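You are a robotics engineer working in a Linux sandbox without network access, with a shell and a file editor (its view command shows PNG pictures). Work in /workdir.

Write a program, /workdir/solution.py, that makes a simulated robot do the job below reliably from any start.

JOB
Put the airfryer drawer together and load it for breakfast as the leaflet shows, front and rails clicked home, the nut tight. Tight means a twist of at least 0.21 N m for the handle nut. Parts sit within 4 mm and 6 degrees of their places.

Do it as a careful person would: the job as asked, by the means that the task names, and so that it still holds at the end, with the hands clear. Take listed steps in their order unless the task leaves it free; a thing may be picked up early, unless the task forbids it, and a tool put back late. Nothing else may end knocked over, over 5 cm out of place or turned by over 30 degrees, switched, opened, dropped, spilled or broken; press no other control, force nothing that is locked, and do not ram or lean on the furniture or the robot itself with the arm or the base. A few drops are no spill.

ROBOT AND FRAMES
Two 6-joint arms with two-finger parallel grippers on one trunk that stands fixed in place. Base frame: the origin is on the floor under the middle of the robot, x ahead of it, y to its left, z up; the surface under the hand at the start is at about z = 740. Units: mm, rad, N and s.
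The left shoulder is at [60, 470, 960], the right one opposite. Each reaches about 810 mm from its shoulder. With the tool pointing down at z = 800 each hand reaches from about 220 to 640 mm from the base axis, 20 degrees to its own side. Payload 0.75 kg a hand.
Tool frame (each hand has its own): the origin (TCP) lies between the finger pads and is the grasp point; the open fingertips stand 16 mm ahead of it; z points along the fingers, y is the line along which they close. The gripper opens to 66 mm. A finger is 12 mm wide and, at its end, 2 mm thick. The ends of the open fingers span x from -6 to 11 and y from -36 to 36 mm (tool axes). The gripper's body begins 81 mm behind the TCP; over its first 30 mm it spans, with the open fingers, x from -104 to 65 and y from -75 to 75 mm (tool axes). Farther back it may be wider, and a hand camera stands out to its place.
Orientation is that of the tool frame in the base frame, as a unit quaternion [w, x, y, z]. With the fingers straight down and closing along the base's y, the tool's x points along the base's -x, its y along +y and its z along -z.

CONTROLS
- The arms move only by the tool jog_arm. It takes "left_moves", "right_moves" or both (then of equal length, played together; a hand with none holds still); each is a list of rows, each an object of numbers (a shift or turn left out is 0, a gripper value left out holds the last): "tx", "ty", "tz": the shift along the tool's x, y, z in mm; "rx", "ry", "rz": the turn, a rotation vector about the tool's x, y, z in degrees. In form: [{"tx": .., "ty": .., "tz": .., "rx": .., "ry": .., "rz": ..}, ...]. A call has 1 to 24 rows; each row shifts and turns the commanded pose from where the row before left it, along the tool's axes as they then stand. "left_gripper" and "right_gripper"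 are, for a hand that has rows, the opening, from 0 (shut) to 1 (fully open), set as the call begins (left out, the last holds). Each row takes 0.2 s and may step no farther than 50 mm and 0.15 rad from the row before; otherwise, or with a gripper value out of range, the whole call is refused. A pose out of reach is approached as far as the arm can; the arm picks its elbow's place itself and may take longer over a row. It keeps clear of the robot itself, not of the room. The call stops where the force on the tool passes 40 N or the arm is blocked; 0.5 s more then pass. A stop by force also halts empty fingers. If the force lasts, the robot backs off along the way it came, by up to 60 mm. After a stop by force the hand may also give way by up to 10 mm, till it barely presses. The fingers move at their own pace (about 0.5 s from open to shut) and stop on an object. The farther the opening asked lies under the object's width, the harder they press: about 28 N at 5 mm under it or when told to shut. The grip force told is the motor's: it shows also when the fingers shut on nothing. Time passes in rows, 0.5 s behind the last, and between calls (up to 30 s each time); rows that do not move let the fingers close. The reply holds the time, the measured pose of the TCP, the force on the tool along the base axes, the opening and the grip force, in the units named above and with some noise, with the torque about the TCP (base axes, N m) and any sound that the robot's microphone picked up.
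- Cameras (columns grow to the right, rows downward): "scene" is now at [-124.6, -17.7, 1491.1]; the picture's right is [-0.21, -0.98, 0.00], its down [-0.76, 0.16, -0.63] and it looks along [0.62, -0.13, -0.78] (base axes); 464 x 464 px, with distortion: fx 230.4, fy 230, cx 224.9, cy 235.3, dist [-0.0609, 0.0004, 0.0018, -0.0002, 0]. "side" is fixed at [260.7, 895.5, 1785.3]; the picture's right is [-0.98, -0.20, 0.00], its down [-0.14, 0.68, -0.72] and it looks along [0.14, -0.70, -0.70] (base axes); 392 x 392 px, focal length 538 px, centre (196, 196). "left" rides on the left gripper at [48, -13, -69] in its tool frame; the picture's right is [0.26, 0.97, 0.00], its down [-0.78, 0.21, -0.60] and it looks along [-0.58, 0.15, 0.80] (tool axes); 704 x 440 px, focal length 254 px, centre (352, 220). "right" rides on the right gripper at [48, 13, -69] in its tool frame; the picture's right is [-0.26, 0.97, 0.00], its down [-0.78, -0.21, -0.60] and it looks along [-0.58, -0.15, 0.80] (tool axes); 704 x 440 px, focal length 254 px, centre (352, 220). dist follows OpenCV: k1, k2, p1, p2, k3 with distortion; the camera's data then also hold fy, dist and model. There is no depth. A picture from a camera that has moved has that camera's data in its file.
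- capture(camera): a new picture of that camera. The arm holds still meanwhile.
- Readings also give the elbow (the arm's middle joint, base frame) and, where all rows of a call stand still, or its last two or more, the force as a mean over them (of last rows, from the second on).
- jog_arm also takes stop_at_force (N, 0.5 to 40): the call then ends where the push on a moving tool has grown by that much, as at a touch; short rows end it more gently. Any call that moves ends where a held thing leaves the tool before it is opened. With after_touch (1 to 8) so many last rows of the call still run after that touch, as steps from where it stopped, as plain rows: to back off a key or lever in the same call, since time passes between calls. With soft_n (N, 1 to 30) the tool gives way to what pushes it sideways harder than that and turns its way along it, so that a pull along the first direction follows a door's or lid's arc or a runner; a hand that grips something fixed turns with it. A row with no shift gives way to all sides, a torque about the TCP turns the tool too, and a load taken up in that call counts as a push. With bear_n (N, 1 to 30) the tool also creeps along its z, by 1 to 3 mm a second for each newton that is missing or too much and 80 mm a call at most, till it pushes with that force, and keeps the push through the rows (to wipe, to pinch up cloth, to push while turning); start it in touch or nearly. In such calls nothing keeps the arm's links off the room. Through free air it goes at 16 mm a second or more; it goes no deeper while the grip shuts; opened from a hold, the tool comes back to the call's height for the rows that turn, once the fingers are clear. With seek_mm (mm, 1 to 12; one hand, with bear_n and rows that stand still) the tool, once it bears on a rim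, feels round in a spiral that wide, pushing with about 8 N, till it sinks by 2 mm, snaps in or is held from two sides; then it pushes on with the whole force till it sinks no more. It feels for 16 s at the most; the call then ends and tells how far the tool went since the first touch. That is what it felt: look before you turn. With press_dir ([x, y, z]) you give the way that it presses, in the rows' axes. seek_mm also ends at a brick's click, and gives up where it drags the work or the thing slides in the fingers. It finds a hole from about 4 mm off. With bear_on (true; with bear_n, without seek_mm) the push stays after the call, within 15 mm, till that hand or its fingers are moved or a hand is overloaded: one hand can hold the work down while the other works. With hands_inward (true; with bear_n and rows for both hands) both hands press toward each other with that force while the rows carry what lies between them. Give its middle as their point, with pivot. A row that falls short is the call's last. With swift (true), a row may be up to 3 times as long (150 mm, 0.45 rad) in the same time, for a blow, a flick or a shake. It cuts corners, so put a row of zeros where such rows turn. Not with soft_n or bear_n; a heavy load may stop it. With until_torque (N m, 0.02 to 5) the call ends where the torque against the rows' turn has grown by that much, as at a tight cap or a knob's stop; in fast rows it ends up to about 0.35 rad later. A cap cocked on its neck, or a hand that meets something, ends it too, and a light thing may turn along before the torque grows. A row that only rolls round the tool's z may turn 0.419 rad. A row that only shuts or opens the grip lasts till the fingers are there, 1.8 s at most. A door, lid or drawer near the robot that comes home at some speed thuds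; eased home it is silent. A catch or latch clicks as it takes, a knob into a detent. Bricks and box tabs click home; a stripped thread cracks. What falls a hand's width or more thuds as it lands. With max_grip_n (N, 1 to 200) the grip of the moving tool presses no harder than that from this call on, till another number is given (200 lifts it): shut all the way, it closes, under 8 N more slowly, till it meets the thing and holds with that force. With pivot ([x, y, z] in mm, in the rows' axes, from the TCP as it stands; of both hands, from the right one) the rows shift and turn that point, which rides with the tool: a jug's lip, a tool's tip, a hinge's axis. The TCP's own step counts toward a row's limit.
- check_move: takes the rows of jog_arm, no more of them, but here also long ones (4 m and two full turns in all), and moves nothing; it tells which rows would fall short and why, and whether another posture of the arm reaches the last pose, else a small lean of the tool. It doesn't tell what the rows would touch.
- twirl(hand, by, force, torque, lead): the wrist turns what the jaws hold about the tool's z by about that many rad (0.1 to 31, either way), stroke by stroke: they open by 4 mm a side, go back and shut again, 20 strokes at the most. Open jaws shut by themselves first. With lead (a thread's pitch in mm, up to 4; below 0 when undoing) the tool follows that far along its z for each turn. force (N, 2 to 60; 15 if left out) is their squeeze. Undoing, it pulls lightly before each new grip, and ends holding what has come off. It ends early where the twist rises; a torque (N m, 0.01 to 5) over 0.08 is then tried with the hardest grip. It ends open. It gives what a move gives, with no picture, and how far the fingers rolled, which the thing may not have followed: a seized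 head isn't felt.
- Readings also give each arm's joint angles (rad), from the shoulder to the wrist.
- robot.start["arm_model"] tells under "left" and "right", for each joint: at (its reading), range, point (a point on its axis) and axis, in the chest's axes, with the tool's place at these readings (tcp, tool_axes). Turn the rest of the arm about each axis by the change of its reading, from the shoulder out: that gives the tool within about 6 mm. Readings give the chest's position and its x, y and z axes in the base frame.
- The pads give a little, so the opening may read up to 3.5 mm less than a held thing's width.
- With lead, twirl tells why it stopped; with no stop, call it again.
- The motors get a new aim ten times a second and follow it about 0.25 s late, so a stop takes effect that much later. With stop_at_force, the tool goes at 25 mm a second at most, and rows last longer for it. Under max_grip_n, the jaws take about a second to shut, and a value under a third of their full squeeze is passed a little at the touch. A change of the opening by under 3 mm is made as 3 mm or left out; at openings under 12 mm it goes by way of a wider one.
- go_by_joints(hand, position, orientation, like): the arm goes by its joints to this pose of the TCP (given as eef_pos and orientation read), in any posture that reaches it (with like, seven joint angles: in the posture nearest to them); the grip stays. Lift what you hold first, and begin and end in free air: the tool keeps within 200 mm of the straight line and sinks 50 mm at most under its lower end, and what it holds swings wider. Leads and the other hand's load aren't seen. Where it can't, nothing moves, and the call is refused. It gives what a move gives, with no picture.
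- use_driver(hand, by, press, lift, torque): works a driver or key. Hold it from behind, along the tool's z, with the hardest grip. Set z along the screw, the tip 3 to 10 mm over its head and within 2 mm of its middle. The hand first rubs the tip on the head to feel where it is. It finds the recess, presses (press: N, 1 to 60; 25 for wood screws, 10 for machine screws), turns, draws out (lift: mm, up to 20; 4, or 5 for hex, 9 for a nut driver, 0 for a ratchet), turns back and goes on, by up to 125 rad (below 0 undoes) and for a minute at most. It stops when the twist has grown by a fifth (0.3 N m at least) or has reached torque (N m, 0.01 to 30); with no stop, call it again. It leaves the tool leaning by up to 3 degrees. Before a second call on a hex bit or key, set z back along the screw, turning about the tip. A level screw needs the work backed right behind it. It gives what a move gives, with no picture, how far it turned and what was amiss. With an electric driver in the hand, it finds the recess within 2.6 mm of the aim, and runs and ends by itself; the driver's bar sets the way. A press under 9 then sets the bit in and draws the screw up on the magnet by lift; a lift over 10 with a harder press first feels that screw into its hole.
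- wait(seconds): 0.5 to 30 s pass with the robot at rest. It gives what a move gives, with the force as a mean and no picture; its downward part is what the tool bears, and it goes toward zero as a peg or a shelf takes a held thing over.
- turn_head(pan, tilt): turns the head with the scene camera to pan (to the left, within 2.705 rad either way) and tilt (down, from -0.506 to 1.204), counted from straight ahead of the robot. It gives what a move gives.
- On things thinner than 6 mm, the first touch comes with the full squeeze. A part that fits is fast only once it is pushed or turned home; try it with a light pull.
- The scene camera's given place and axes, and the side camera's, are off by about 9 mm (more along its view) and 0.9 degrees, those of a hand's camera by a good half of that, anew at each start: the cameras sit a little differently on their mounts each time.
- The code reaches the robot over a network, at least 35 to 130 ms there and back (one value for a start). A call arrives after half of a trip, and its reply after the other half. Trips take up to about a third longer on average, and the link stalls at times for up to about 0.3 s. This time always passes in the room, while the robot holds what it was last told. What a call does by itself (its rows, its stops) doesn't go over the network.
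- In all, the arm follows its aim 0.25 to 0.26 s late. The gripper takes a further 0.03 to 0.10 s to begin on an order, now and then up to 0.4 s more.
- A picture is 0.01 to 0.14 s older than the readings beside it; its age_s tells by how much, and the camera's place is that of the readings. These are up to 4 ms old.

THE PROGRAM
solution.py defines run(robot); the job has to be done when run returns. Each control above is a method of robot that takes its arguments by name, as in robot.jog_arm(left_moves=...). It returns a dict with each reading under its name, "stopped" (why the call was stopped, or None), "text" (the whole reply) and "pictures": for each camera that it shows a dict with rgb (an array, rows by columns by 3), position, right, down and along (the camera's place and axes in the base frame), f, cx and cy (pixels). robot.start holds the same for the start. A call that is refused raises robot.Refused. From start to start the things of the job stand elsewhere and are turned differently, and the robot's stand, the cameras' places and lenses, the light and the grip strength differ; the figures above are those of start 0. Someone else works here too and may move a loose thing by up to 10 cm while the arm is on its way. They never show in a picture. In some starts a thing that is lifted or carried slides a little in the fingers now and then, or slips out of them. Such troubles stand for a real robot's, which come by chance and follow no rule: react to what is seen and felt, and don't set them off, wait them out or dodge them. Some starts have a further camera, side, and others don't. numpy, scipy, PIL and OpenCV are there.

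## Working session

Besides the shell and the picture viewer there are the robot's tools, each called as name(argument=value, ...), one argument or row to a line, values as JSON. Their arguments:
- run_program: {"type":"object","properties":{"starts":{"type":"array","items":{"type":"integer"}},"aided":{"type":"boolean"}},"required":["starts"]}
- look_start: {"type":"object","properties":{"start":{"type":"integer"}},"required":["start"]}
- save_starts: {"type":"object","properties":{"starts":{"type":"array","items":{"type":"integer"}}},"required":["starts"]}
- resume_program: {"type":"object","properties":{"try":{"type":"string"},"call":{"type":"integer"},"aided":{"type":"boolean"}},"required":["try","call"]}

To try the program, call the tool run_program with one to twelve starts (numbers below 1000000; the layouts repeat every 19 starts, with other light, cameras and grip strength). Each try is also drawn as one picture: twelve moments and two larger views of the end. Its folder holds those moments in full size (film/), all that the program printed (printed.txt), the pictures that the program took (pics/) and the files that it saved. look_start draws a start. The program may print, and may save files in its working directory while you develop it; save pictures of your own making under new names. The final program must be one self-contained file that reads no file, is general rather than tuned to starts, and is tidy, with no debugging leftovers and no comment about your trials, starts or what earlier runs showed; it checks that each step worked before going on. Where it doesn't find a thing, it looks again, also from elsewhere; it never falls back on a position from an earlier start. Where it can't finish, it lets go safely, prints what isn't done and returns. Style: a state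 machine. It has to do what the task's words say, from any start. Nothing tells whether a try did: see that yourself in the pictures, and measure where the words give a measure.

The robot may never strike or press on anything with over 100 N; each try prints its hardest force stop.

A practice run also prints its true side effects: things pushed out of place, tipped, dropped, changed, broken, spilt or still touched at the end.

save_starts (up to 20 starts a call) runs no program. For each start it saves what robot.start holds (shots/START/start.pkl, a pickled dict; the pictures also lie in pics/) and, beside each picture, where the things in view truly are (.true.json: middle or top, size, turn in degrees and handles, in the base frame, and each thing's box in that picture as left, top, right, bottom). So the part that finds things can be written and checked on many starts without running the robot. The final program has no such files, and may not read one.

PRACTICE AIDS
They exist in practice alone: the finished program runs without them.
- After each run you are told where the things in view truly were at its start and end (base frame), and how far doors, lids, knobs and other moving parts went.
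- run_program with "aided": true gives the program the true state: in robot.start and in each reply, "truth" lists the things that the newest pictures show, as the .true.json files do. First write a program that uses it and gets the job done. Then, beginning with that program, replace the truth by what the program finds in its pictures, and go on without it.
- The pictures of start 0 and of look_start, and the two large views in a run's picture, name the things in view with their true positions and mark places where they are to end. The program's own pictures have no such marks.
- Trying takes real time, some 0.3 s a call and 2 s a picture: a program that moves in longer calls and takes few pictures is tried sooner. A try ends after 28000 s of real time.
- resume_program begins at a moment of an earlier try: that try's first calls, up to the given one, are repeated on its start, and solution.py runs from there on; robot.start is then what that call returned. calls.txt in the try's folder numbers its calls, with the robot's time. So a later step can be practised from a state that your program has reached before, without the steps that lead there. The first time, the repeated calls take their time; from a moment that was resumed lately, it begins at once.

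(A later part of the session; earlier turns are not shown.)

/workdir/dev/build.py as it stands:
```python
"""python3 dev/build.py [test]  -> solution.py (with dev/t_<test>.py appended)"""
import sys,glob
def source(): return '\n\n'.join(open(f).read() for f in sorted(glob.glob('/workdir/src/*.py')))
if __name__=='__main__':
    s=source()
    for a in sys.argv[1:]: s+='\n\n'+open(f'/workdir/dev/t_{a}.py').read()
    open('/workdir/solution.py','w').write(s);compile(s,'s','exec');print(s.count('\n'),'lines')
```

```bash
cd /workdir/dev; echo -n "050_start404 132" > resume.txt; python3 build.py log; cat t_log.py; cat ../src/m_job.py
```

```text
3107 lines
import pickle,time,os,io,types,traceback
np.set_printoptions(precision=1,suppress=True,linewidth=170)
def _shared():
    S={('g',k):v for k,v in globals().items() if isinstance(v,(type,types.FunctionType)) and not k.startswith('_') and (getattr(v,'__module__',None)==Job.__module__)}
    for k,v in KINDS.items(): S['kind',k]=v;S['shape',k]=v.shape
    for k,v in GRASPS.items():
        for n,g in enumerate(v): S['grasp',k,n]=g
    for n,g in enumerate(POKES): S['grasp','poke',n]=g
    return S
_S={}
def freeze(job):
    if not _S: _S.update({id(v):k for k,v in _shared().items()})
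    f=io.BytesIO()
    class P(pickle.Pickler):
        def persistent_id(s,o):
            if o is job.world.rig.robot: return ('robot',)
            if isinstance(o,Picture): return ('picture',)
            if isinstance(o,Spy): return ('spy',)
            return _S.get(id(o))
    P(f).dump(job);return f.getvalue()
def thaw(b,robot):
    S=_shared();S['robot',]=robot;S['picture',]=None;S['spy',]=None
    class U(pickle.Unpickler):
        def persistent_load(s,k): return S[tuple(k)]
    job=U(io.BytesIO(b)).load();vars(job.world.rig).pop('call',None)
    fresh=Job(robot)
    for a,b in [(job,fresh),(job.world,fresh.world),(job.world.rig,fresh.world.rig),*zip(job.world.rig.arms.values(),fresh.world.rig.arms.values()),*zip(job.workers.values(),fresh.workers.values()),*zip(job.workers,fresh.workers),*zip([job.world.board]+job.world.parts,[fresh.world.board]+fresh.world.parts)]:
        for k,v in vars(b).items():
            if k not in vars(a): setattr(a,k,v)
    for a,b in zip(job.world.leaflet,fresh.world.leaflet):
        for k,v in vars(b.seat).items():
            if k not in('base','costs') and (k!='local' or np.abs(a.seat.local-v).max()<3): setattr(a.seat,k,v)
    for w in job.workers.values(): w.picture=w.hand.camera.picture=Picture(dict(rgb=np.zeros((440,704,3),np.uint8),f=254.,cx=352,cy=220),w.hand.camera)
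    return job
TN={'pan':'fryer pan','front':'drawer front','handle':'drawer handle','nut':'handle nut','plate':'crisper plate','teal mould':'teal egg mould','orange mould':'orange egg mould','rail':'notched rail','spit':'sausage spit','board':'white kitchen board'}
def versus(t,truth):
    c=apply(t.T,t.shape.centre);o=[x for x in truth if x['name']==TN[t.name]]
    if not o: return None,None
    x=min(o,key=lambda x:np.linalg.norm(c-x['centre']));return c-x['centre'],x
def rel(a,b):
    T=inv(b)@a;return f'{T[:3,3]} rot{rotvec(T[:3,:3])/DEG}'
def shares(m): return ' '.join(f'{t.name.split()[-1]}:{v.share:.2f}/{v.amount:.0f}' for t,v in m.seen.items() if v.amount>25 or t is m.hand.held)
class Spy:
    """Logs every call, with the state before it."""
    def __init__(s,job,first=0):
        rig=job.world.rig
        s.job,s.n,s.call,s.f,s.t,s.last=job,first,rig.call,open('log.pk','wb'),open('trace.txt','w'),{};rig.call=s
        pickle.dump((first,'start',{},{k:v for k,v in rig.robot.start.items() if k!='pictures'},None),s.f)
    def say(s,*a): print(f'[{s.n}]',*a,file=s.t,flush=True)
    def __call__(s,control,**a):
        S=freeze(s.job) if control=='capture' else None
        r=s.call(control,**a);s.n+=1
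        q=dict(r)
        if control!='capture': q.pop('pictures',None)
        else: q['pictures']={k:dict(v,rgb=cv2.imencode('.png',np.asarray(v['rgb']),[cv2.IMWRITE_PNG_COMPRESSION,1])[1]) for k,v in r['pictures'].items()}
        pickle.dump((s.n,control,a,q,S),s.f);s.f.flush();s.last=r
        if control=='capture': s.cap=r
        if 'clock' in r: s.clock=r['clock']
        if r.get('stopped') or r.get('heard'): s.say(f'   {control}: {str(r.get("stopped"))[:110]} {r.get("heard") or ""}')
        if 'the right tool went since the first touch' in r or 'the left tool went since the first touch' in r: s.say('   seek',[v for k,v in r.items() if 'first touch' in k])
        return r
def tell_plan(p):
    return f"{p.part.name} cost {p.cost:.1f} {p.hand.arm.side} tilt {p.grasp.tilt} at {p.grasp.point}"+(f" > {p.second.tilt}" if p.second else '')+(' final' if p.final else f' to {p.target[:2,3]}')
def instrument(spy):
    def after(cls,name,f):
        old=getattr(cls,name)
        def new(self,*a,**k):
            r=old(self,*a,**k);f(self,r,*a,**k);return r
        setattr(cls,name,new)
    def look(m,r,*a,**k):
        if spy.job.state.__name__ in('run_down','pull_up') and m.share(m.world.nut)>.55: return
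        h=m.hand.held or m.mate.hand.held;extra=''
        if h and h.seat and apart(h.T,h.seat.T)<130: extra=' seat '+rel(h.T,h.seat.T)
        if m.hand.held: extra+=f' grip {rel(m.hand.T,h.T@m.hand.grasp.T)} w{m.arm.width:.1f}'
        spy.say(f'  look {m.arm.side[0]}',shares(m),extra)
    after(Worker,'look',look)
    def closed(m,r,part,grasp):
        spy.say(f'  closed {m.arm.width:.1f}',rel(m.hand.T,part.T@grasp.T))
    after(Worker,'close_on',closed)
    def stroked(m,r,way,firm):
        if firm: spy.say(f'  firm {r:.2f} height {m.world.nut.seat.height(m.world.nut):.1f} handle {yaw_of(m.world.handle.local)/DEG:.1f}')
    after(Worker,'stroke',stroked)
    low=Worker.lower
    def lower(m,T):
        low(m,T);p=m.hand.held;d=(inv(p.seat.T)@p.T)[:3,3];g=(inv(p.seat.T)@T)[:3,3]
        if np.hypot(*g[:2])<20: vars(spy).setdefault('steps',[]).append(f'{g[2]:.0f}:{d[0]-g[0]:.1f},{d[1]-g[1]:.1f},{d[2]-g[2]:.1f}')
    Worker.lower=lower
    tch=Worker.touched
    def touched(m,share):
        if getattr(spy,'steps',None): spy.say('  sink',' '.join(spy.steps));spy.steps=[]
        tch(m,share)
    Worker.touched=touched
    old=globals()['vagueness']
    def vag(world,picture,part,base):
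        v=old(world,picture,part,base)
        if picture.camera.parent.held: spy.say(f'  vagueness {v:.2f}')
        return v
    globals()['vagueness']=vag
PLACES={'drawer front':[(121.3,0,52,0)],'drawer handle':[(168.5,0,64,0)],'handle nut':[(133,0,81,None)],'crisper plate':[(0,0,28.5,180)],'teal egg mould':[(-45,36,23.5,None),(45,-36,23.5,None)],'orange egg mould':[(45,36,23.5,None),(-45,-36,23.5,None)],'notched rail':[(0,78.5,79,180),(0,-78.5,79,180)],'sausage spit':[(x,-4.5,84,0) for x in(-60,-20,20,60)]}
def judge_truth(truth):
    pan=[t for t in truth if t['name']=='fryer pan']
    if not pan: return 'no pan'
    P=pose(np.array(pan[0]['centre'])-[0,0,41],rz(pan[0]['yaw']*DEG))@pose((-11.5,0,0));out=[];n=0;worst=0
    for t in truth:
        if t['name'] in PLACES:
            c=apply(inv(P),t['centre']);p=min(PLACES[t['name']],key=lambda p:np.linalg.norm(c-p[:3]));d=c-p[:3];n+=1
            dy=0 if p[3] is None else wrap(t['yaw']-pan[0]['yaw'],p[3] or 360);tl=t['tilt']*('spit' not in t['name']);worst=max(worst,np.linalg.norm(d))
            if np.linalg.norm(d)>2.9 or abs(dy)>4 or tl>3: out.append(f"{t['name'].split()[-1]}{np.round(d).astype(int)}y{dy:.0f}t{tl}")
    return f'{n}/14 seen, worst {worst:.1f} '+' '.join(out[:5])
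def run(robot):
    n=0;until=None
    if robot.start.get('clock',0)>1:
        tag,n=open('/workdir/dev/resume.txt').read().split()[:2];n=int(n)
        job=thaw(open(f'/workdir/runs/{tag}/state_{n}.pk','rb').read(),robot)
        try_seats(job.world);job.troubles=0
        for a in job.world.rig.arms.values():
            if a.side+'_eef_pos' in robot.start: a.read(robot.start)
    else: job=Job(robot)
    spy=Spy(job,n);instrument(spy);t0=time.time();stop=open('/workdir/dev/stop.txt').read().strip() if os.path.exists('/workdir/dev/stop.txt') else ''
    while job.state:
        name=job.state.__name__;before=job.troubles
        if not os.path.exists(f'state_{spy.n}.pk'): open(f'state_{spy.n}.pk','wb').write(freeze(job))
        if name not in('decide','deliver','run_down','pull_up'): spy.say(f'== {name}',tell_plan(job.plan) if name in('fetch',) else job.wanted().name if name=='search' else job.plan.part.name if name in('fit_in','set_down','hand_over','set_right') else '',f'({getattr(spy,"clock",0):.0f} s, real {time.time()-t0:.0f}, cpu {time.process_time():.0f})')
        if stop and eval(stop): break
        if os.path.exists('/workdir/dev/exp.py'):
            G=dict(globals());exec(open('/workdir/dev/exp.py').read(),G)
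            if G['when'](job,name,spy):
                try: G['experiment'](job,spy)
                except Exception: print(traceback.format_exc()[-700:])
                break
        try:
            out=io.StringIO()
            with contextlib.redirect_stdout(out): job.step()
            if out.getvalue(): spy.say('!!',out.getvalue().strip());print(f'[{spy.n}]',out.getvalue().strip()[:90])
        except Exception: spy.say(traceback.format_exc());print(traceback.format_exc()[-700:]);break
        if name=='check' or name=='inspect':
            for p in ([job.plan.part] if name=='check' else job.world.leaflet): spy.say('  sits',p.name,rel(p.T,p.seat.T))
    r=job.world.rig.call('capture',camera='scene')
    if 'truth' in r: print('JUDGE',judge_truth(r['truth']));spy.say('JUDGE',judge_truth(r['truth']))
    open('state_end.pk','wb').write(freeze(job))
    print(f'calls {spy.n} clock {getattr(spy,"clock",0):.0f} real {time.time()-t0:.0f} cpu {time.process_time():.0f} troubles {job.troubles}')
# ---------------------------------------------------------------- the job

SURVEY = ((130, -10, 460), (330, -20, 340), (90, -90, 330), (90, 90, 360))
MOST_STEPS, MOST_TROUBLES, MOST_SEARCHES, MOST_MISSES, MOST_PECKS, MOST_DRAGS = 900, 50, 6, 2, 4, 8
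MOST_STROKES, MOST_STRAIGHTENINGS, ASKEW = 180, 2, 3.8 * DEG


class Job:
    """The job as a state machine: each state is a method that does one step, checks it, and names the next."""

    def __init__(self, robot):
        self.world = World(robot)
        left, right = (Worker(self.world, hand) for hand in self.world.hands.values())
        left.mate, right.mate = right, left
        self.workers = {left.hand: left, right.hand: right}
        self.state, self.plan, self.way, self.fixed, self.arranged = self.get_ready, None, None, [self.world.board], False
        self.active, self.nut_way, self.twists, self.reluctance = None, 0, [], FIRST_DRAG
        self.steps = self.troubles = self.surveys = self.drags = self.pecks = self.strokes = self.straightenings = self.inspections = 0

    def step(self):
        self.steps += 1
        try:
            self.state = self.state()
        except Trouble as trouble:
            self.troubles += 1
            print(f'{self.state.__name__}: {trouble}')
            self.state = self.recover
        if self.state and (self.steps > MOST_STEPS or self.troubles > MOST_TROUBLES):
            self.state = self.finish

    @property
    def holder(self):
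        return next((worker for worker in self.workers.values() if worker.hand.held), None)

    def nearest(self, place):
        """The hands that hold nothing, the one nearer to a place first."""
        free = [worker for worker in self.workers.values() if not worker.hand.held]
        return sorted(free, key=lambda worker: np.linalg.norm(worker.arm.shoulder - place))

    def loose_parts(self):
        return [part for part in self.world.parts if part.parent is None]

    # finding the parts

    def get_ready(self):
        """Takes the hands aside, and lets each camera learn its place from the fingers."""
        world = self.world
        try_seats(world)
        for worker in self.workers.values():
            worker.park()
        for hand in world.hands.values():
            for width, fitter, subject in ((30., acquire, world), (OPEN, fit, world.known)):
                hand.arm.grip(width)
                fitter(subject, world.take(hand), {hand: finger_edges(hand.arm.width, hand.camera.local[:3, 3])})
        picture = world.take()
        find_board(world, picture)
        take_stock(world, picture, [world.pan, world.front, world.nut, *world.moulds, *world.spits])
        return self.survey

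    def survey(self):
        """Each hand looks over its half of the board, from other places each time."""
        world = self.world
        scatter, self.surveys = min(90., 45. * self.surveys), self.surveys + 1
        for worker in self.nearest(CENTRE):
            worker.mate.park()
            for x, y, distance in SURVEY:
                B, (dx, dy) = world.board.T, world.rng.uniform(-scatter, scatter, 2)
                if worker.face(apply(B, (worker.arm.sign * x + dx, y + dy, 10)), distance, (90, 78, 66, 54), B[:3, 0]):
                    take_stock(world, world.take(worker.hand), self.loose_parts())
        return self.find_ledge if world.pan.found else self.decide

    def find_ledge(self):
        """Looks down beside the ends of the pan until it is plain which of them has the ledge."""
        world = self.world
        for end in (150, -150, 200, -200):
            if world.pan.votes >= 2:
                break
            place = apply(world.pan.T, (end, 0, 10))
            worker = self.nearest(place)[0]
            worker.mate.park()
            if worker.face(place, 300):
                take_stock(world, world.take(worker.hand), [])
        return self.decide

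    def search(self):
        """Looks for a part where it was last, with one hand and then the other, and else all over the board."""
        world, part = self.world, self.wanted()
        part.searches += 1
        workers = self.nearest(part.middle)
        if part.best is None or part.searches > len(workers):
            part.found = part.doubted = False
            return self.survey
        worker, place = workers[part.searches - 1], np.r_[part.middle[:2], BOARD_TOP + 20]
        worker.mate.park()
        if worker.face(place, 240 + part.shape.radius, (90, 78, 66, 54)):
            worker.look()
            take_white(world, worker.picture)
            part.doubted = False
            share = worker.share(part)
            part.found = bool(find(world, worker.picture, part, place, 220, max(FAIR, share + .02))) or share > FAIR
            if not part.found and part.seat and np.linalg.norm((place - part.seat.T[:3, 3])[:2]) < 100:
                try_poses(world, worker.picture, part, [part.seat.T], doubt=lambda *_: spread(3., 2.), parent=part.seat.base, plain=.3)
        return self.decide

    def wanted(self):
        """A part that has to be looked for: one that isn't needed yet is sought less long."""
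        for part in self.world.parts:
            if part.found and not part.doubted:
                part.searches = 0
            elif part.searches < (MOST_SEARCHES if part in (self.world.pan, self.next_part()) else 3):
                return part
        return None

    def next_part(self):
        return next((part for part in self.world.leaflet if not part.seated), None)

    # choosing the next step

    def decide(self):
        world, part, self.active = self.world, self.next_part(), None
        if self.wanted():
            return self.search
        if not world.pan.found:
            return self.finish
        if self.holder:
            return self.think_again
        if not self.arranged:
            return self.arrange
        if world.nut.seated and not world.nut_tight and self.strokes < MOST_STROKES:
< truncated lines 272-290 >
...r the {part.name}')
        return self.deliver

    def arrange(self):
        """Clears the way of the pan, and drags it to where both hands can work in it. A part that it hems in is freed first."""
        world = self.world
        hemmed = [part for part in self.loose_parts()
                  if part.found and part.stuck == 1 and close_by(world.pan, part) and self.drags < MOST_DRAGS]
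        self.way, blockers = plan_drag(world, self.fixed, self.reluctance, *hemmed[:1])
        self.reluctance = FIRST_DRAG
        if blockers:
            plans = (plan_clearing(world, part, self.way) for part in blockers if part.detours < 3)
            self.plan = next(filter(None, plans), None)
            if self.plan:
                return self.fetch
            blockers[0].stuck += 1
            if blockers[0].stuck > 1:
                self.fixed.append(blockers[0])
            return self.arrange
        if len(self.way) > 1 and self.drags < MOST_DRAGS:
            return self.drag
        if hemmed:
            hemmed[0].stuck += 1
            return self.arrange
        self.arranged, self.fixed = True, [world.board]
        world.share_out()
        return self.decide

    def drag(self):
        pan = self.world.pan
        hand, grasp, poses = plan_pull(self.world, self.way)
        worker = self.active = self.workers[hand]
        worker.mate.park()
        self.drags += 1
        if worker.approach(pan, grasp, pan.T) and not self.wanted():
            worker.close_on(pan, grasp)
            worker.drag(poses)
            worker.put_down()
            pan.doubted = True
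        return self.decide

    # taking a part to its place

    def fetch(self):
        plan, worker = self.plan, self.workers[self.plan.hand]
        worker.mate.park()
        if not worker.approach(plan.part, plan.grasp, plan.start):
            return self.decide
        self.active = worker
        part, seat = plan.part, plan.part.seat
        if plan.grasp in POKES:
            worker.rock_back(part, plan.grasp)
            return self.decide
        nearly_home = plan.final and not plan.second and part.parent and apart(part.T, seat.T) < 12 and seat.height(part) < 4.5
        worker.close_on(part, plan.grasp)
        self.world.rig.clicked = False
        if nearly_home and seat.push:
            worker.mate.watch(part, seat.base)
            worker.look_both()
            return self.push_home
        if nearly_home and not seat.feel:
            part.shifts, self.pecks = part.shifts + 1, 0
            worker.check_hold()
            return self.set_right
        worker.rise()
        return self.deliver

    def deliver(self):
        self.active = self.holder
        return self.hand_over if self.plan.second else self.fit_in if self.plan.final else self.set_down

    def hand_over(self):
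        plan, giver = self.plan, self.holder
        taker = giver.mate
        taker.park()
        giver.carry(plan.meeting)
        self.active = taker
        taker.approach(plan.part, plan.second, plan.part.T)
        taker.close_on(plan.part, plan.second)
        giver.arm.grip(giver.hand.grasp.opening)
        giver.hand.held = giver.hand.grasp = plan.second = None
        plan.hand = taker.hand
        giver.withdraw(45.)
        giver.park()
        taker.check_hold()
        return self.deliver

    def set_down(self):
        """The front is top-heavy toward its boss, so it is set down leaning a little the other way."""
        worker, part = self.holder, self.plan.part
        target = self.plan.target @ pose(R=ry(-2 * DEG * (part is self.world.front)))
        worker.carry(lifted(target, 25))
        worker.line_up(lambda: lifted(target, 10), 3., 2)
        worker.lower(lifted(target, -1.5))
        worker.put_down()
        part.detours, part.misses, part.stuck = part.detours + 1, 0, 0
        worker.spot(part)
        return self.decide

    def fit_in(self):
        """Brings the held part over its seat, with the other hand's camera on it where its own doesn't show enough."""
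        world, worker, part = self.world, self.holder, self.plan.part
        seat = part.seat
        part.misses += 1
        if worker.reaches_seat():
            worker.carry(seat.T @ seat.waiting)
        if not worker.reaches_seat():
            part.misses = MOST_MISSES
            raise Trouble(f'the seat is out of reach as the {part.name} is held')
        if part is world.front or vagueness(world, worker.picture, part, seat.base) > seat.play + .1:
            worker.mate.watch(part, seat.base)
            worker.look_both()
        if world.pan.doubted:
            raise Trouble('the pan is not where it was')
        self.pecks = 0
        return self.insert

    def insert(self):
        """Lines the part up and lowers it into its seat. If it is held up, it tries again, and at last feels for the way in."""
        worker, part = self.holder, self.plan.part
        seat = part.seat
        self.pecks += 1
        for height in np.arange(seat.entry + 5, 20, -25) if seat.entry > 40 else (seat.entry + 5,):
            if worker.line_up(lambda: lifted(seat.T, height), seat.play) > 4:
                raise Trouble(f'the {part.name} does not come into line with its seat')
        self.world.rig.clicked = False
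        worker.sink()
        if seat.height(part) > seat.caught and seat.feel and self.pecks > 1:
            worker.press(seat.push or 6., seek_mm=seat.feel)
        if seat.height(part) < seat.caught:
            return self.push_home if seat.push else self.set_right if self.off_centre(part) else self.release
        if self.pecks >= MOST_PECKS:
            raise Trouble(f'the {part.name} does not find the way into its seat')
        worker.advance(lifted(worker.hand.T, seat.entry + 4 - seat.height(part)), 4.)
        return self.insert

    def push_home(self):
        """Presses the part until it clicks. If no click is heard, a light pull tells whether it is fast all the same.
        The fingers would slide on a rail's sides in a harder push; for that it is taken anew by its comb."""
        world, worker, part = self.world, self.holder, self.plan.part
        bears = worker.hand.grasp.bears
        sliding = part in world.rails and not bears
        for harder in (0.,) if sliding else (0., 3., 5.):
            for _ in range(1 + sliding):
                if not world.rig.clicked and worker.perched():
                    worker.edge_over()
            if not world.rig.clicked:
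                worker.press(part.seat.push + harder + 6 * bears)
        if not world.rig.clicked and sliding and not worker.perched():
            part.seat.costs = part.seat.costs + [8 * (not grasp.bears) for grasp in GRASPS['rail']]
            return self.release
        part.fast = world.rig.clicked or (not sliding and worker.holds_fast())
        if not part.fast:
            raise Trouble(f'the {part.name} did not click home')
        return self.release

    def set_right(self):
        """Shifts a part that lies in its seat, but off its middle."""
        worker, part = self.holder, self.plan.part
        self.pecks += 1
        worker.line_up(lambda: lifted(part.seat.goal, 2.), 1., 2)
        worker.sink()
        return self.set_right if self.off_centre(part) else self.release

    def off_centre(self, part):
        """The plate and the spits have some play in their seats; the more tries they take, the more of it is granted."""
        off = np.hypot(*part.seat.offset(part)[:2, 3])
        return part.seat.base is self.world.pan and off > 1.2 + .2 * self.pecks and self.pecks <= MOST_PECKS

    def release(self):
        worker, part = self.holder, self.plan.part
        seat, T = part.seat, worker.let_go()
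        local, sigma = (seat.local, spread(.3, .3)) if part.fast else (inv(seat.base.T) @ T, spread(1.5, 2.))
        if seat.base is self.world.front:
            local[:2, 3], sigma[:2] = seat.local[:2, 3], .5
        part.put(local, sigma, seat.base)
        worker.withdraw()
        return self.check

    def check(self):
        """Sees whether the part sits in its place, now that the hand is off it. The moulds may have shifted the plate."""
        world, worker, part = self.world, self.workers[self.plan.hand], self.plan.part
        worker.look_both()
        if worker.share(part) < .5:
            worker.spot(part)
        part.seated = self.sits(part)
        if not part.seated:
            raise Trouble(f'the {part.name} does not sit in its place')
        if part in world.moulds and all(mould.seated for mould in world.moulds):
            world.plate.seated = False
            world.plate.seated = self.sits(world.plate)
        return self.decide

    def sits(self, part):
        """The handle droops until its nut is tight, and the nut begins above its place. The plate counts with its moulds."""
        world = self.world
        if part.seat.push:
            return part.fast
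        part.turn_like(part.seat.T)
        shift = part.middle - apply(part.seat.T, part.kind.middle)
        turn = np.linalg.norm(rotvec(part.seat.offset(part)[:3, :3])) / DEG
        if part in (world.handle, world.nut):
            return np.linalg.norm(shift) < 8 and turn < 12
        riders = [mould.middle - mould.seat.goal[:3, 3] for mould in world.moulds if mould.parent is part and mould.seated]
        limit = min(3.8, 2.4 + .5 * part.shifts + .6 * part.seated)
        return max(np.hypot(*each[:2]) for each in [shift] + riders) < limit and abs(shift[2]) < 4.5 and turn < 5

    # the nut

    def reach_nut(self):
        """Puts the fingers of the hand that is best placed about the nut."""
        grips = nut_grips(self.world.nut.seat.T)
        options = [(cost, worker, way) for hand, worker in self.workers.items() for way, cost in enumerate(strain(hand, grips))]
        _, worker, way = min(options, key=lambda option: option[0])
        self.active, self.nut_way, self.twists = worker, way, []
        worker.mate.park()
        worker.arm.grip(NUT_OPENING)
        worker.travel(backed(worker.nut_grip(way), 45))
        worker.look()
        worker.come_to(backed(worker.nut_grip(way), 25), 1.)
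        worker.advance(worker.nut_grip(way), 5.)
        return self.run_down

    def run_down(self):
        """Runs the nut down with light strokes; a firm one after every few tells whether it is down."""
        worker, way, nut = self.active, self.nut_way, self.world.nut
        worker.centre_on_nut(way)
        twists = [worker.stroke(way, firm) for firm in (False, False, False, False, True)]
        self.strokes += len(twists)
        down = nut.seat.height(nut) < -2.5 and (twists[-1] > .15 or np.median(twists) > .1)
        if down and abs(yaw_of(self.world.handle.local)) > ASKEW and self.straightenings < MOST_STRAIGHTENINGS:
            return self.slacken
        return self.pull_up if down or self.strokes > MOST_STROKES - 40 else self.run_down

    def slacken(self):
        """Frees a handle that the nut has dragged askew."""
        self.straightenings += 1
        for _ in range(3):
            self.active.centre_on_nut(self.nut_way)
            self.active.stroke_back()
        self.active.withdraw()
        return self.straighten

    def straighten(self):
        handle = self.world.handle
        options = [(cost + grasp.cost, worker, grasp) for hand, worker in self.workers.items()
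                   for cost, grasp in zip(takes(self.world, handle, hand)[0], GRASPS['handle']) if grasp in HANDLE_END]
        cost, worker, grasp = min(options, key=lambda option: option[0])
        if np.isfinite(cost):
            self.active = worker
            worker.mate.park()
            worker.approach(handle, grasp, handle.T)
            worker.draw_straight(grasp)
        return self.decide

    def pull_up(self):
        """Goes on with firm strokes until the nut has borne its twist in a row of them."""
        worker, world = self.active, self.world
        worker.centre_on_nut(self.nut_way)
        self.twists.append(worker.stroke(self.nut_way, True))
        self.strokes += 1
        world.nut_tight = len(self.twists) >= 14 and np.median(self.twists[-7:]) > NUT_TIGHT
        if not world.nut_tight and self.strokes < MOST_STROKES:
            return self.pull_up
        worker.withdraw()
        self.arranged, self.reluctance = False, SECOND_DRAG - 2
        return self.decide

    # the end, and trouble

    def inspect(self):
        """Looks over the loaded drawer from above, and takes up again what doesn't sit in its place."""
        world = self.world
        worker = self.nearest(world.pan.middle)[0]
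        worker.mate.park()
        self.inspections += 1
        for spit in world.spits:
            spit.loosen(spread((1., 3., .5), .5))
        if worker.face(world.pan.middle, 300):
            worker.look(thorough=True)
            for part in (world.plate, *world.moulds, *world.spits):
                if part in worker.seen and worker.seen[part].amount > 25:
                    part.doubted = worker.share(part) < .4
                    part.seated = self.sits(part) and not part.doubted
        return self.decide if self.next_part() and self.inspections < 4 else self.finish

    def recover(self):
        """Gets the hands clear of whatever they were at; a part that is still held stays so."""
        for worker in self.workers.values():
            if worker is self.active or (self.active and worker.watching):
                worker.hand.shunned.append(worker.hand.T)
        self.active = None
        for worker in self.workers.values():
            hand = worker.hand
            if hand.held is self.world.pan:
                worker.put_down()
                self.world.pan.doubted = True
            elif hand.held:
                worker.check_hold()
                worker.rise(or_leave=True)
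            elif not self.world.clear(hand.bodies(), self.world.obstacles(but=[hand]), 25):
                worker.withdraw(50.)
        return self.decide

    def finish(self):
        """Sets down what is still held, takes the hands clear, and tells what isn't done."""
        world = self.world
        for worker in self.workers.values():
            if worker.hand.held:
                with contextlib.suppress(Trouble):
                    self.plan = plan_clearing(world, worker.hand.held, [world.pan.T])
                    if self.plan and not self.plan.second:
                        self.set_down()
            with contextlib.suppress(Trouble):
                if worker.hand.held:
                    worker.feel_down()
                    worker.put_down()
                worker.park()
        left = [part.name for part in world.leaflet if not part.seated] + ['tightening the nut'] * (not world.nut_tight)
        print('Not done: ' + ', '.join(left) if left else 'The drawer is put together and loaded.')
        return None


def run(robot):
    job = Job(robot)
    while job.state:
        job.step()
```

```bash
cd /workdir/dev; cat ../src/k_plan.py
```

```text
# ---------------------------------------------------------------- planning how a part gets to its place

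REGRASP = 3.
FAN = np.array([rz(a)[:2, 0] for a in np.arange(16) * np.pi / 8], np.float32)


class Plan:
    """A hand takes a part with a grasp, perhaps passes it on at a meeting, and it ends at target."""

    def __init__(self, cost, part, hand, grasp, twin, target, meeting=None, second=None):
        self.cost, self.part, self.hand, self.grasp, self.start = cost, part, hand, grasp, part.T @ twin
        self.target, self.meeting, self.second, self.final = target, meeting, second, False


def cheapest(*plans):
    return min((plan for plan in plans if plan), key=lambda plan: plan.cost, default=None)


def in_order(costs, most):
    """The indices of the lowest finite costs, the lowest first."""
    order = np.argsort(costs, axis=None)[:most]
    return zip(*np.unravel_index(order[np.isfinite(costs.ravel()[order])], costs.shape))


def efforts(hand, grasps, poses, rise, taking=False):
    """For each pose of a part and each grasp, how awkward it is to hold or take the part there, and so high above."""
    T = np.asarray(poses)[:, None] @ np.array([grasp.take if taking else grasp.T for grasp in grasps])
    costs, near = np.full(T.shape[:2], np.inf), hand.arm.stretch(T) < REACH
    costs[near] = strain(hand, T[near])
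    if rise:
        costs[near] += np.where(np.isfinite(strain(hand, lifted(T[near], rise))), 0, np.inf)
    return costs


def try_seats(world):
    """Notes for each seat the cost of each grasp, by the room that the parts before it leave to the fingers."""
    near = [(world.pan.shape, np.eye(4))]
    for part in world.leaflet:
        T, costs = part.seat.on(np.eye(4)), []
        for grasp in GRASPS[part.kind.name]:
            room = min(least_gap(hand_bodies(backed(T @ grasp.T, way), grasp.release), near, 6., 1.) for way in (0, 25))
            costs.append(grasp.cost + (6 - room) / 4 if grasp.seats and room >= 1 else np.inf)
        part.seat.costs = np.array(costs)
        near.append((part.shape, T))


def seating_efforts(hand, part, seats, chosen=True):
    """For each pose of its seat and each chosen grasp, how awkward it is to put a part in."""
    grasps, usable = GRASPS[part.kind.name], np.flatnonzero(np.isfinite(part.seat.costs) & chosen)
    costs = np.full((len(seats), len(grasps)), np.inf)
    costs[:, usable] = efforts(hand, [grasps[g] for g in usable], seats, part.seat.entry + 22)
    return costs + part.seat.costs


def tightness(world, hand, part, T, grasp, near, taking=False):
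    """A cost for how little room the fingers have to take or leave a part at T; infinite if there is none."""
    room, tool, width = (6., T @ grasp.take, grasp.opening) if taking else (6., T @ grasp.T, grasp.release)
    for way in (0, 25):
        bodies = hand.bodies(backed(tool, way), width)
        room = least_gap(bodies, near, room, .5)
        if room < .5 or not world.clear(bodies, [(world.board.shape, world.board.T)] + [(part.shape, T)] * (not grasp.inside), .2):
            return np.inf
    return (6 - room) / 4


def neighbours(world, part):
    return world.obstacles(but=(part, world.board), hands=())


def takes(world, part, hand):
    """For each grasp, the cost of taking a part from where it lies, and the twin of its pose that serves best."""
    grasps, twins, known, near = GRASPS[part.kind.name], part.kind.twins, {}, neighbours(world, part)
    if part.carried:
        return np.array([0 if grasp is hand.grasp else np.inf for grasp in grasps]), twins[:1] * len(grasps)
    costs = .5 * efforts(hand, grasps, part.T @ np.array(twins), 35, taking=True)
    for k, g in zip(*np.nonzero(np.isfinite(costs))):
        key = np.round(twins[k] @ grasps[g].take + .0123, 2).tobytes()
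        if key not in known:
            known[key] = tightness(world, hand, part, part.T @ twins[k], grasps[g], near, taking=True)
        costs[k, g] += known[key]
    return costs.min(0), [twins[k] for k in costs.argmin(0)]


def plan_direct(world, part, starts, targets, ends):
    """The best way for one hand; starts holds what takes tells, and ends the costs by target and grasp, for each hand."""
    grasps, near, best = GRASPS[part.kind.name], neighbours(world, part), None
    for hand, (costs, twins) in starts.items():
        total = costs + ends[hand]
        for t, g in in_order(total, 250):
            if best and total[t, g] >= best.cost:
                break
            cost = total[t, g] + tightness(world, hand, part, targets[t], grasps[g], near)
            if np.isfinite(cost):
                best = cheapest(best, Plan(cost, part, hand, grasps[g], twins[g], targets[t]))
    return best


def meetings(part):
    """Poses of a part in the air between the hands."""
    return np.array([pose((x, 0, 960), rz(yaw * DEG) @ ry(pitch * DEG) @ rx(roll * DEG)) @ pose(-part.kind.middle)
                     for x in (330, 400) for yaw in range(0, 360, 30) for pitch in (-25, 0, 25) for roll in range(0, 360, 45)])


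def plan_handover(world, part, starts, targets, ends):
    """The best way on which one hand passes a part to the other."""
    grasps, places, near, best = GRASPS[part.kind.name], meetings(part), neighbours(world, part), None
    there = {hand: efforts(hand, grasps, places, 0) for hand in world.hands.values()}
    tips, wrists = np.array([(grasp.point, apply(grasp.T, (-20, 0, -100))) for grasp in grasps]).swapaxes(0, 1)
    crowded = (np.linalg.norm(tips - tips[:, None], axis=2) < 30) | (np.linalg.norm(wrists - wrists[:, None], axis=2) < 155)
    for giver, (costs, twins) in starts.items():
        taker = world.other(giver)
        giving, taking = there[giver] + costs, there[taker] + ends[taker].min(0) + REGRASP
        pairs = np.array([(column[:, None] + taking).min(0) for column in giving.T])
        for a, b in in_order(np.where(crowded, np.inf, pairs), 1500):
            if best and pairs[a, b] >= best.cost:
                break
            first, second = grasps[a], grasps[b]
            place = places[np.argmin(giving[:, a] + taking[:, b])]
            if all(least_gap(giver.bodies(backed(place @ first.T, one), first.opening),
                             taker.bodies(backed(place @ second.T, other), second.opening), 12, 12) >= 12
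                   for one, other in ((0, 0), (0, 30), (30, 0))):
                for t, in in_order(ends[taker][:, b], 10):
                    cost = (pairs[a, b] + ends[taker][t, b] - ends[taker][:, b].min()
                            + tightness(world, taker, part, targets[t], second, near))
                    if np.isfinite(cost):
                        best = cheapest(best, Plan(cost, part, giver, first, twins[a], targets[t], place, second))
    return best


def plan_way(world, part, starts, targets, ends):
    plan = plan_direct(world, part, starts, targets, ends)
    if part.kind.passable and (plan is None or plan.cost > REGRASP + 1):
        plan = cheapest(plan, plan_handover(world, part, starts, targets, ends))
    return plan


def ground(corners, step=12.):
    """Points all over the ground that lies under a convex body."""
    rim = cv2.convexHull(corners[:, :2].astype(np.float32))[:, 0].astype(float)
    edge = np.vstack([np.linspace(a, b, int(np.linalg.norm(b - a) / step) + 2)[:-1] for a, b in zip(rim, np.roll(rim, -1, 0))])
    points = np.vstack([edge.mean(0) + (edge - edge.mean(0)) * share for share in (1, .66, .33)])
    return points[np.unique(np.round(points / step * 2), axis=0, return_index=True)[1]]


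def grounds(world, but):
    """The ground that each loose part takes up, and the rack."""
    taken = {part: ground(apply(part.T, part.shape.all)) for part in world.parts
             if part.found and part is not but and not part.rides_on(but) and not part.carried}
    taken[world.board] = ground(apply(world.board.T, np.vstack(world.board.shape.corners[1:])))
    return taken


def ground_gaps(corners, poses, points):
    """How far the ground under a convex body keeps from points, in each of many upright poses."""
    reach = (corners[:, :2] @ FAN.T).max(0).astype(np.float32)
    gaps = []
    for T in np.array_split(poses, len(poses) * len(points) // 20000 + 1):
        local = ((points - T[:, None, :2, 3]) @ T[:, :2, :2]).astype(np.float32)
        gaps.append((np.tensordot(FAN, local, (1, 2)) - reach[:, None, None]).max(0).min(1))
    return np.concatenate(gaps)


def free_spots(world, part, reserved):
    """Upright poses of a part on the board that are clear of the others and of reserved ground, and a cost for each."""
    B, taken = world.board.T, [reserved, *grounds(world, part).values()]
    corners = .75 * box(*np.c_[part.shape.low, part.shape.high].ravel())
    draws, found = world.rng.uniform(-1, 1, (4000, 3)) * [*BOARD_HALF, np.pi], []
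    for scatter in (1., .5, 0.):
        seen_as = nudged(part.kind.rests[0][0], np.c_[draws[:, :2], np.zeros((len(draws), 3)), draws[:, 2]])
        on_board = corners @ seen_as[:, :2, :3].transpose(0, 2, 1) + seen_as[:, None, :2, 3]
        usable = np.all(np.abs(on_board) < BOARD_HALF - 10, (1, 2)) & ((B @ seen_as)[:, 0, 3] < 630)
        draws, poses = draws[usable], B @ seen_as[usable]
        room = np.min([ground_gaps(part.shape.all, poses, points) for points in taken], 0)
        found += [(T, np.square(max(0, 45 - gap) / 18)) for T, gap in zip(poses, room) if gap > 12]
        if len(found) > 300:
            break
        best = draws[distinct(draws * [1, 1, part.shape.radius], room, 30, 60)]
        draws = np.repeat(best, 25, 0) + world.rng.normal(size=(25 * len(best), 3)) * scatter * [15, 15, .25]
    if part.carried and part.came_from is not None:
        found.append((part.came_from, 8.))
    found = sorted(found, key=lambda spot: spot[1])[:400]
    return np.array([T for T, _ in found]), np.array([cost for _, cost in found])


def plan_aside(world, part, starts, seatings, reserved, station):
    """The best way to set a part down upright where it is out of the way, and easily taken once the pan is at its station."""
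    spots, costs = free_spots(world, part, reserved)
    if not len(spots):
        return None
    grasps, hands = GRASPS[part.kind.name], list(starts)
    there = {hand: .5 * efforts(hand, grasps, spots, 35) for hand in hands}
    by_detour = min(each.min() for each in seatings.values()) + 2 * REGRASP
    onward = np.array([there[hand] + np.minimum(seatings[hand], by_detour) for hand in hands])
    near = [(world.pan.shape, station)] + [(other.shape, other.seat.on(station)) for other in world.leaflet[:world.leaflet.index(part)][:2]]
    for k, spot in enumerate(spots):
        costs[k] += next((onward[h, k, g] for h, g in in_order(onward[:, k], 8)
                          if least_gap(hands[h].bodies(spot @ grasps[g].take, grasps[g].opening), near, 12., 12.) >= 12), np.inf)
    from_above = [grasp.cost if grasp.T[2, 2] < -.3 else np.inf for grasp in grasps]
    return plan_way(world, part, starts, spots, {hand: there[hand] + from_above + costs[:, None] for hand in hands})


def on_its_face(part):
    return part.kind.name == 'front' and part.parent is None and part.T[2, 0] < -.9


def rocking(T):
    """The poses of a front that lies on its face at T as it is rocked back over the edge of its boss."""
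    edge, heading = np.array([37.5, 0, 22.5]), rz(np.arctan2(-T[0, 1], T[1, 1]))
    foot = np.r_[apply(T, edge)[:2], apply(T, KINDS['front'].shape.all)[:, 2].min()]
    return [T] + [pose(foot, heading @ ry(tilt * DEG)) @ pose(-edge) for tilt in range(90, 49, -10)]


def poking(T, poke):
    """The poses of the tool whose fingertips rock it so."""
    return np.array([pose(apply(step, poke.point) - apply(T, poke.point)) @ backed(T @ poke.T, 6) for step in rocking(T)])


def plan_rocking(world, front):
    """The best way to rock back a front that lies on its face, where no grasp takes it."""
    near, end = neighbours(world, front), rocking(front.T)[-1]
    if front.detours > 5 or least_gap([(front.shape, end)], near, 6., 6.) < 6:
        return None
    plans = [Plan(poke.cost + strain(hand, tools).max(), front, hand, poke, np.eye(4), end)
             for hand in world.hands.values() for poke in POKES for tools in [poking(front.T, poke)]
             if all(world.clear(hand.bodies(T, 0.), near, 6.) for T in tools)]
    return cheapest(*(plan for plan in plans if np.isfinite(plan.cost)))


def plan_clearing(world, part, way, wanted=()):
    """The best way to take a part out of the way on which the pan is to be dragged, and off other ground that is wanted."""
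    if on_its_face(part):
        return plan_rocking(world, part)
    starts = {hand: takes(world, part, hand) for hand in world.hands.values()}
    seatings = {hand: np.minimum(seating_efforts(hand, part, [part.seat.on(way[-1])]), 20) for hand in starts}
    reserved = np.vstack([ground(apply(T, world.pan.shape.all), 25) for T in way] + [drawer_ground(way[-1], part), *wanted])
    return plan_aside(world, part, starts, seatings, reserved, way[-1])


def plan_fitting(world, part):
    """The best way to put a part into its seat, or else somewhere from where it can be put there."""
    if on_its_face(part):
        return plan_rocking(world, part)
    starts, near = {hand: takes(world, part, hand) for hand in world.hands.values()}, neighbours(world, part)
    seatings = {hand: seating_efforts(hand, part, [part.seat.T]) for hand in starts}
    for hand, costs in seatings.items():
        for g in np.flatnonzero(np.isfinite(costs)):
            costs[0, g] += np.inf if np.isinf(tightness(world, hand, part, part.seat.T, GRASPS[part.kind.name][g], near)) else 0
    plan = plan_way(world, part, starts, [part.seat.T], seatings)
    if plan:
        plan.final = True
    if part.detours < 6 and (plan is None or plan.cost > REGRASP + min(costs.min() for costs in seatings.values()) + 1):
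        detour = plan_aside(world, part, starts, seatings, drawer_ground(world.pan.T, part), world.pan.T)
        if detour:
            detour.cost += REGRASP + 2 * part.detours
        plan = cheapest(plan, detour)
    return plan


def plan_making_room(world, part):
    """The best way to take away one of the nearest loose parts without which there would be a way for this one."""
    others = [other for other in world.parts if other.found and other.parent is None and other.detours < 4
              and other not in (part, world.pan, *world.spits)]
    plan, hidden = None, []
    for other in sorted(others, key=lambda other: np.linalg.norm(other.middle - part.middle)):
        hidden.append(other)
        other.found = False
        plan = plan_fitting(world, part)
        if plan:
            break
    for other in hidden:
        other.found = True
    if plan is None:
        return None
    wanted = [ground(apply(T, part.shape.all)) for T in (plan.start, plan.target)]
    hidden.sort(key=lambda other: ground_gaps(other.shape.all, other.T[None], np.vstack(wanted))[0])
    return next(filter(None, (plan_clearing(world, other, [world.pan.T], wanted) for other in hidden[:3])), None)


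# ---------------------------------------------------------------- planning where the pan goes

DRAWER = np.vstack([box(-95, 118, -85, 85, 0, 1), box(118, 222, -20, 20, 0, 1)])
STRIDE, SWING, FIRST_DRAG, SECOND_DRAG = 20., 15 * DEG, 1.2, 14.
CLEARING = {'rail': 1., 'mould': 2., 'nut': 2., 'handle': 2.5, 'front': 9., 'plate': 5., 'spit': 30., 'board': 99.}
DETOUR = {'rail': .5, 'mould': 3., 'nut': 3., 'handle': 3., 'front': 4., 'plate': 8., 'spit': 6.}


def elbow_room(part):
    """How far a loose part should lie from the drawer."""
    return 42. if part.kind.name == 'rail' else 16.


def drawer_ground(T, part):
    """The ground on which a part is not to be put with the drawer at T."""
    return ground(apply(T, (DRAWER[:, None] + np.c_[FAN, np.zeros(len(FAN))] * (elbow_room(part) - 8)).reshape(-1, 3)))


def nut_grips(seat):
    """The two poses of the tool from which the nut is turned, with the fingers clear of the front."""
    return np.array([seat @ pose((0, 0, 13), rz(a) @ DOWN) @ pose(-PAD * UP) for a in (np.pi, 0)])


def fitting_costs(world, part, poses):
    """How awkward it would be to put a part in with the pan in each of many poses, with one grasp or by a detour."""
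    seats, least, direct, anyhow = part.seat.on(poses), part.seat.costs.min(), [], []
    hands = sorted(world.hands.values(), key=lambda hand: np.linalg.norm(hand.arm.shoulder - part.middle))
    all_round = part.kind.period == 0 or not part.found
    for hand in hands[:1] if all_round else hands:
        taking = np.where(part.seat.costs < least + 1.05, 0, np.inf) if all_round else takes(world, part, hand)[0]
        seating = seating_efforts(hand, part, seats, np.isfinite(taking) | (part.seat.costs < least + 1.05))
        direct.append((taking + seating).min(1))
        anyhow.append(seating.min(1))
    return np.minimum(np.min(direct, 0), np.min(anyhow, 0) + DETOUR[part.kind.name] * (1 + part.stuck)) - least


def station_costs(world, poses):
    """How awkward the work that is left would be with the pan in each of many poses. It may be dragged on before it is loaded."""
    building, costs = (sum((np.minimum(fitting_costs(world, part, poses), 25 * (1 + part.stuck)) * (1.5 if part.seat.feel else 1)
                            for part in parts if not part.seated), np.zeros(len(poses)))
                       for parts in (world.leaflet[:3], world.leaflet[3:]))
    if not world.nut_tight:
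        grips = nut_grips(world.nut.seat.on(poses))
        turning = np.min([strain(hand, grips).min(0) for hand in world.hands.values()], 0)
        costs = np.minimum(costs, costs.min() + SECOND_DRAG + (costs - costs.min()) / 20) + building + np.minimum(turning, 30)
    seen_as = inv(world.board.T) @ poses
    pressed = np.array([(112, 0, 0), (-70, 78, 0), (70, 78, 0), (-70, -78, 0), (70, -78, 0)])[:, None]
    beyond = np.abs(np.sum(seen_as[:, :2, :3] * pressed[:, None], -1) + seen_as[:, :2, 3]) - BOARD_HALF
    return costs + np.maximum(beyond.max((0, 2)) + 4, 0) / 3


def plan_drag(world, fixed, reluctance, hemmed=None):
    """The way on which the pan is best dragged to where both hands can work in it, or else away from a part that it
    hems in, and the parts that are in that way."""
    pan, start = world.pan, world.pan.T
    origin = np.r_[start[:2, 3], yaw_of(start)]
    xs = range(min(0, int((355 - origin[0]) / STRIDE)), max(3, int((520 - origin[0]) / STRIDE) + 1))
    ys = range(min(-3, int((-160 - origin[1]) / STRIDE)), max(3, int((160 - origin[1]) / STRIDE)) + 1)
    nodes = list(itertools.product(xs, ys, range(24)))
    index, places = {node: k for k, node in enumerate(nodes)}, origin + np.array(nodes) * [STRIDE, STRIDE, SWING]
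    poses = nudged(pose((0, 0, BOARD_TOP)), np.c_[places[:, :2], np.zeros((len(nodes), 3)), places[:, 2]])
    first, taken = index[0, 0, 0], grounds(world, pan)
    body = np.vstack([apply(inv(start) @ thing.T, thing.shape.all) for thing in world.things if thing is pan or thing.rides_on(pan)])
    gone = np.linalg.norm(places[:, :2] - origin[:2], axis=1) + 100 * np.abs(wrap(places[:, 2] - origin[2]))
    gaps = np.array([ground_gaps(body, poses, points) for points in taken.values()])
    blocked, narrow = gaps < np.minimum(16, gaps[:, first, None] - 1 + .05 * gone), np.clip(1 - gaps / 36, 0, 1)
    behind = np.max((inv(world.board.T) @ poses)[:, 1] @ np.c_[body, np.ones(len(body))].T, 1)
    allowed = (behind < max(behind[first] + 5, BOARD_HALF[1] + 40)) & (places[:, 0] < max(origin[0], 600) + 1)
    if hemmed:
        stations = np.flatnonzero(gaps[list(taken).index(hemmed)] > 45)
        endings, crowded = dict.fromkeys(stations, 0.), dict(zip(stations, blocked[:, stations].T))
    else:
        stations = np.flatnonzero((places[:, 0] < 480) & (np.abs(places[:, 1]) < 100) | (np.arange(len(nodes)) == first))
        endings = dict(zip(stations, station_costs(world, poses[stations])))
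        crowded = dict(zip(stations, np.array([ground_gaps(DRAWER, poses[stations], points) < elbow_room(thing)
                                               for thing, points in taken.items()]).T))
    prices = np.array([CLEARING['board' if thing in (*fixed, hemmed) else thing.kind.name] for thing in taken])
    queue, reached, best = [(0., first, first, np.zeros(len(taken), bool))], {}, (np.inf, first, np.zeros(len(taken), bool))
    offers = {first: 0.}
    while queue and queue[0][0] < best[0]:
        cost, k, before, moved = heapq.heappop(queue)
        if k in reached:
            continue
        reached[k] = before
        if k in endings:
            total = cost + endings[k] + prices @ (crowded[k] & ~moved)
            best = (total, k, moved | crowded[k]) if total < best[0] else best
        for step in itertools.product((-1, 0, 1), repeat=3):
            n = index.get((nodes[k][0] + step[0], nodes[k][1] + step[1], (nodes[k][2] + step[2]) % 24))
            if n is not None and n not in reached and allowed[n]:
                far = 1 + max(0, places[n, 0] - 450) / 80
                offer = (cost + .04 * np.hypot(step[0], step[1]) + .07 * far * abs(step[2]) + reluctance * (k == first)
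                         + prices @ (blocked[:, n] & ~moved) + .15 * narrow[:, n] @ ~moved)
                if offer < offers.get(n, np.inf):
                    offers[n] = offer
                    heapq.heappush(queue, (offer, n, k, moved | blocked[:, n]))
    way = [best[1]]
    while way[-1] != first:
        way.append(reached[way[-1]])
    blockers = [thing for thing, moved in zip(taken, best[2]) if moved and thing not in (*fixed, hemmed)]
    return poses[way[::-1]], sorted(blockers, key=lambda thing: -CLEARING[thing.kind.name])


def close_by(pan, part):
    return ground_gaps(pan.shape.all, pan.T[None], ground(apply(part.T, part.shape.all)))[0] < 42


def plan_pull(world, way):
    """The hand and the grasp that take the pan farthest along its way, and the part of the way that they cover."""
    pan, near, options = world.pan, neighbours(world, world.pan), []
    for hand in world.hands.values():
        grasps = GRASPS['pan']
        costs = efforts(hand, grasps, way, 5) + [grasp.cost for grasp in grasps]
        costs[0, np.isinf(efforts(hand, grasps, way[:1], 35)[0])] = np.inf
        rolls = hand.arm.solve(way[:, None] @ np.array([grasp.T for grasp in grasps]))
        costs[1:][np.abs(np.diff(rolls, axis=0)).max(2) > .8] = np.inf
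        worst = np.maximum.accumulate(costs)
        merits = .5 * worst - np.arange(len(way))[:, None] * 4 / len(way)
        for k, g in in_order(merits[1:], 400):
            options.append((merits[k + 1, g], len(options), hand, grasps[g], k + 2))
    for _, _, hand, grasp, n in sorted(options):
        if all(np.isfinite(tightness(world, hand, pan, T, grasp, near, taking=True)) for T in way[:n]):
            return hand, grasp, way[1:n]
    raise Trouble('neither hand can get hold of the pan')
```

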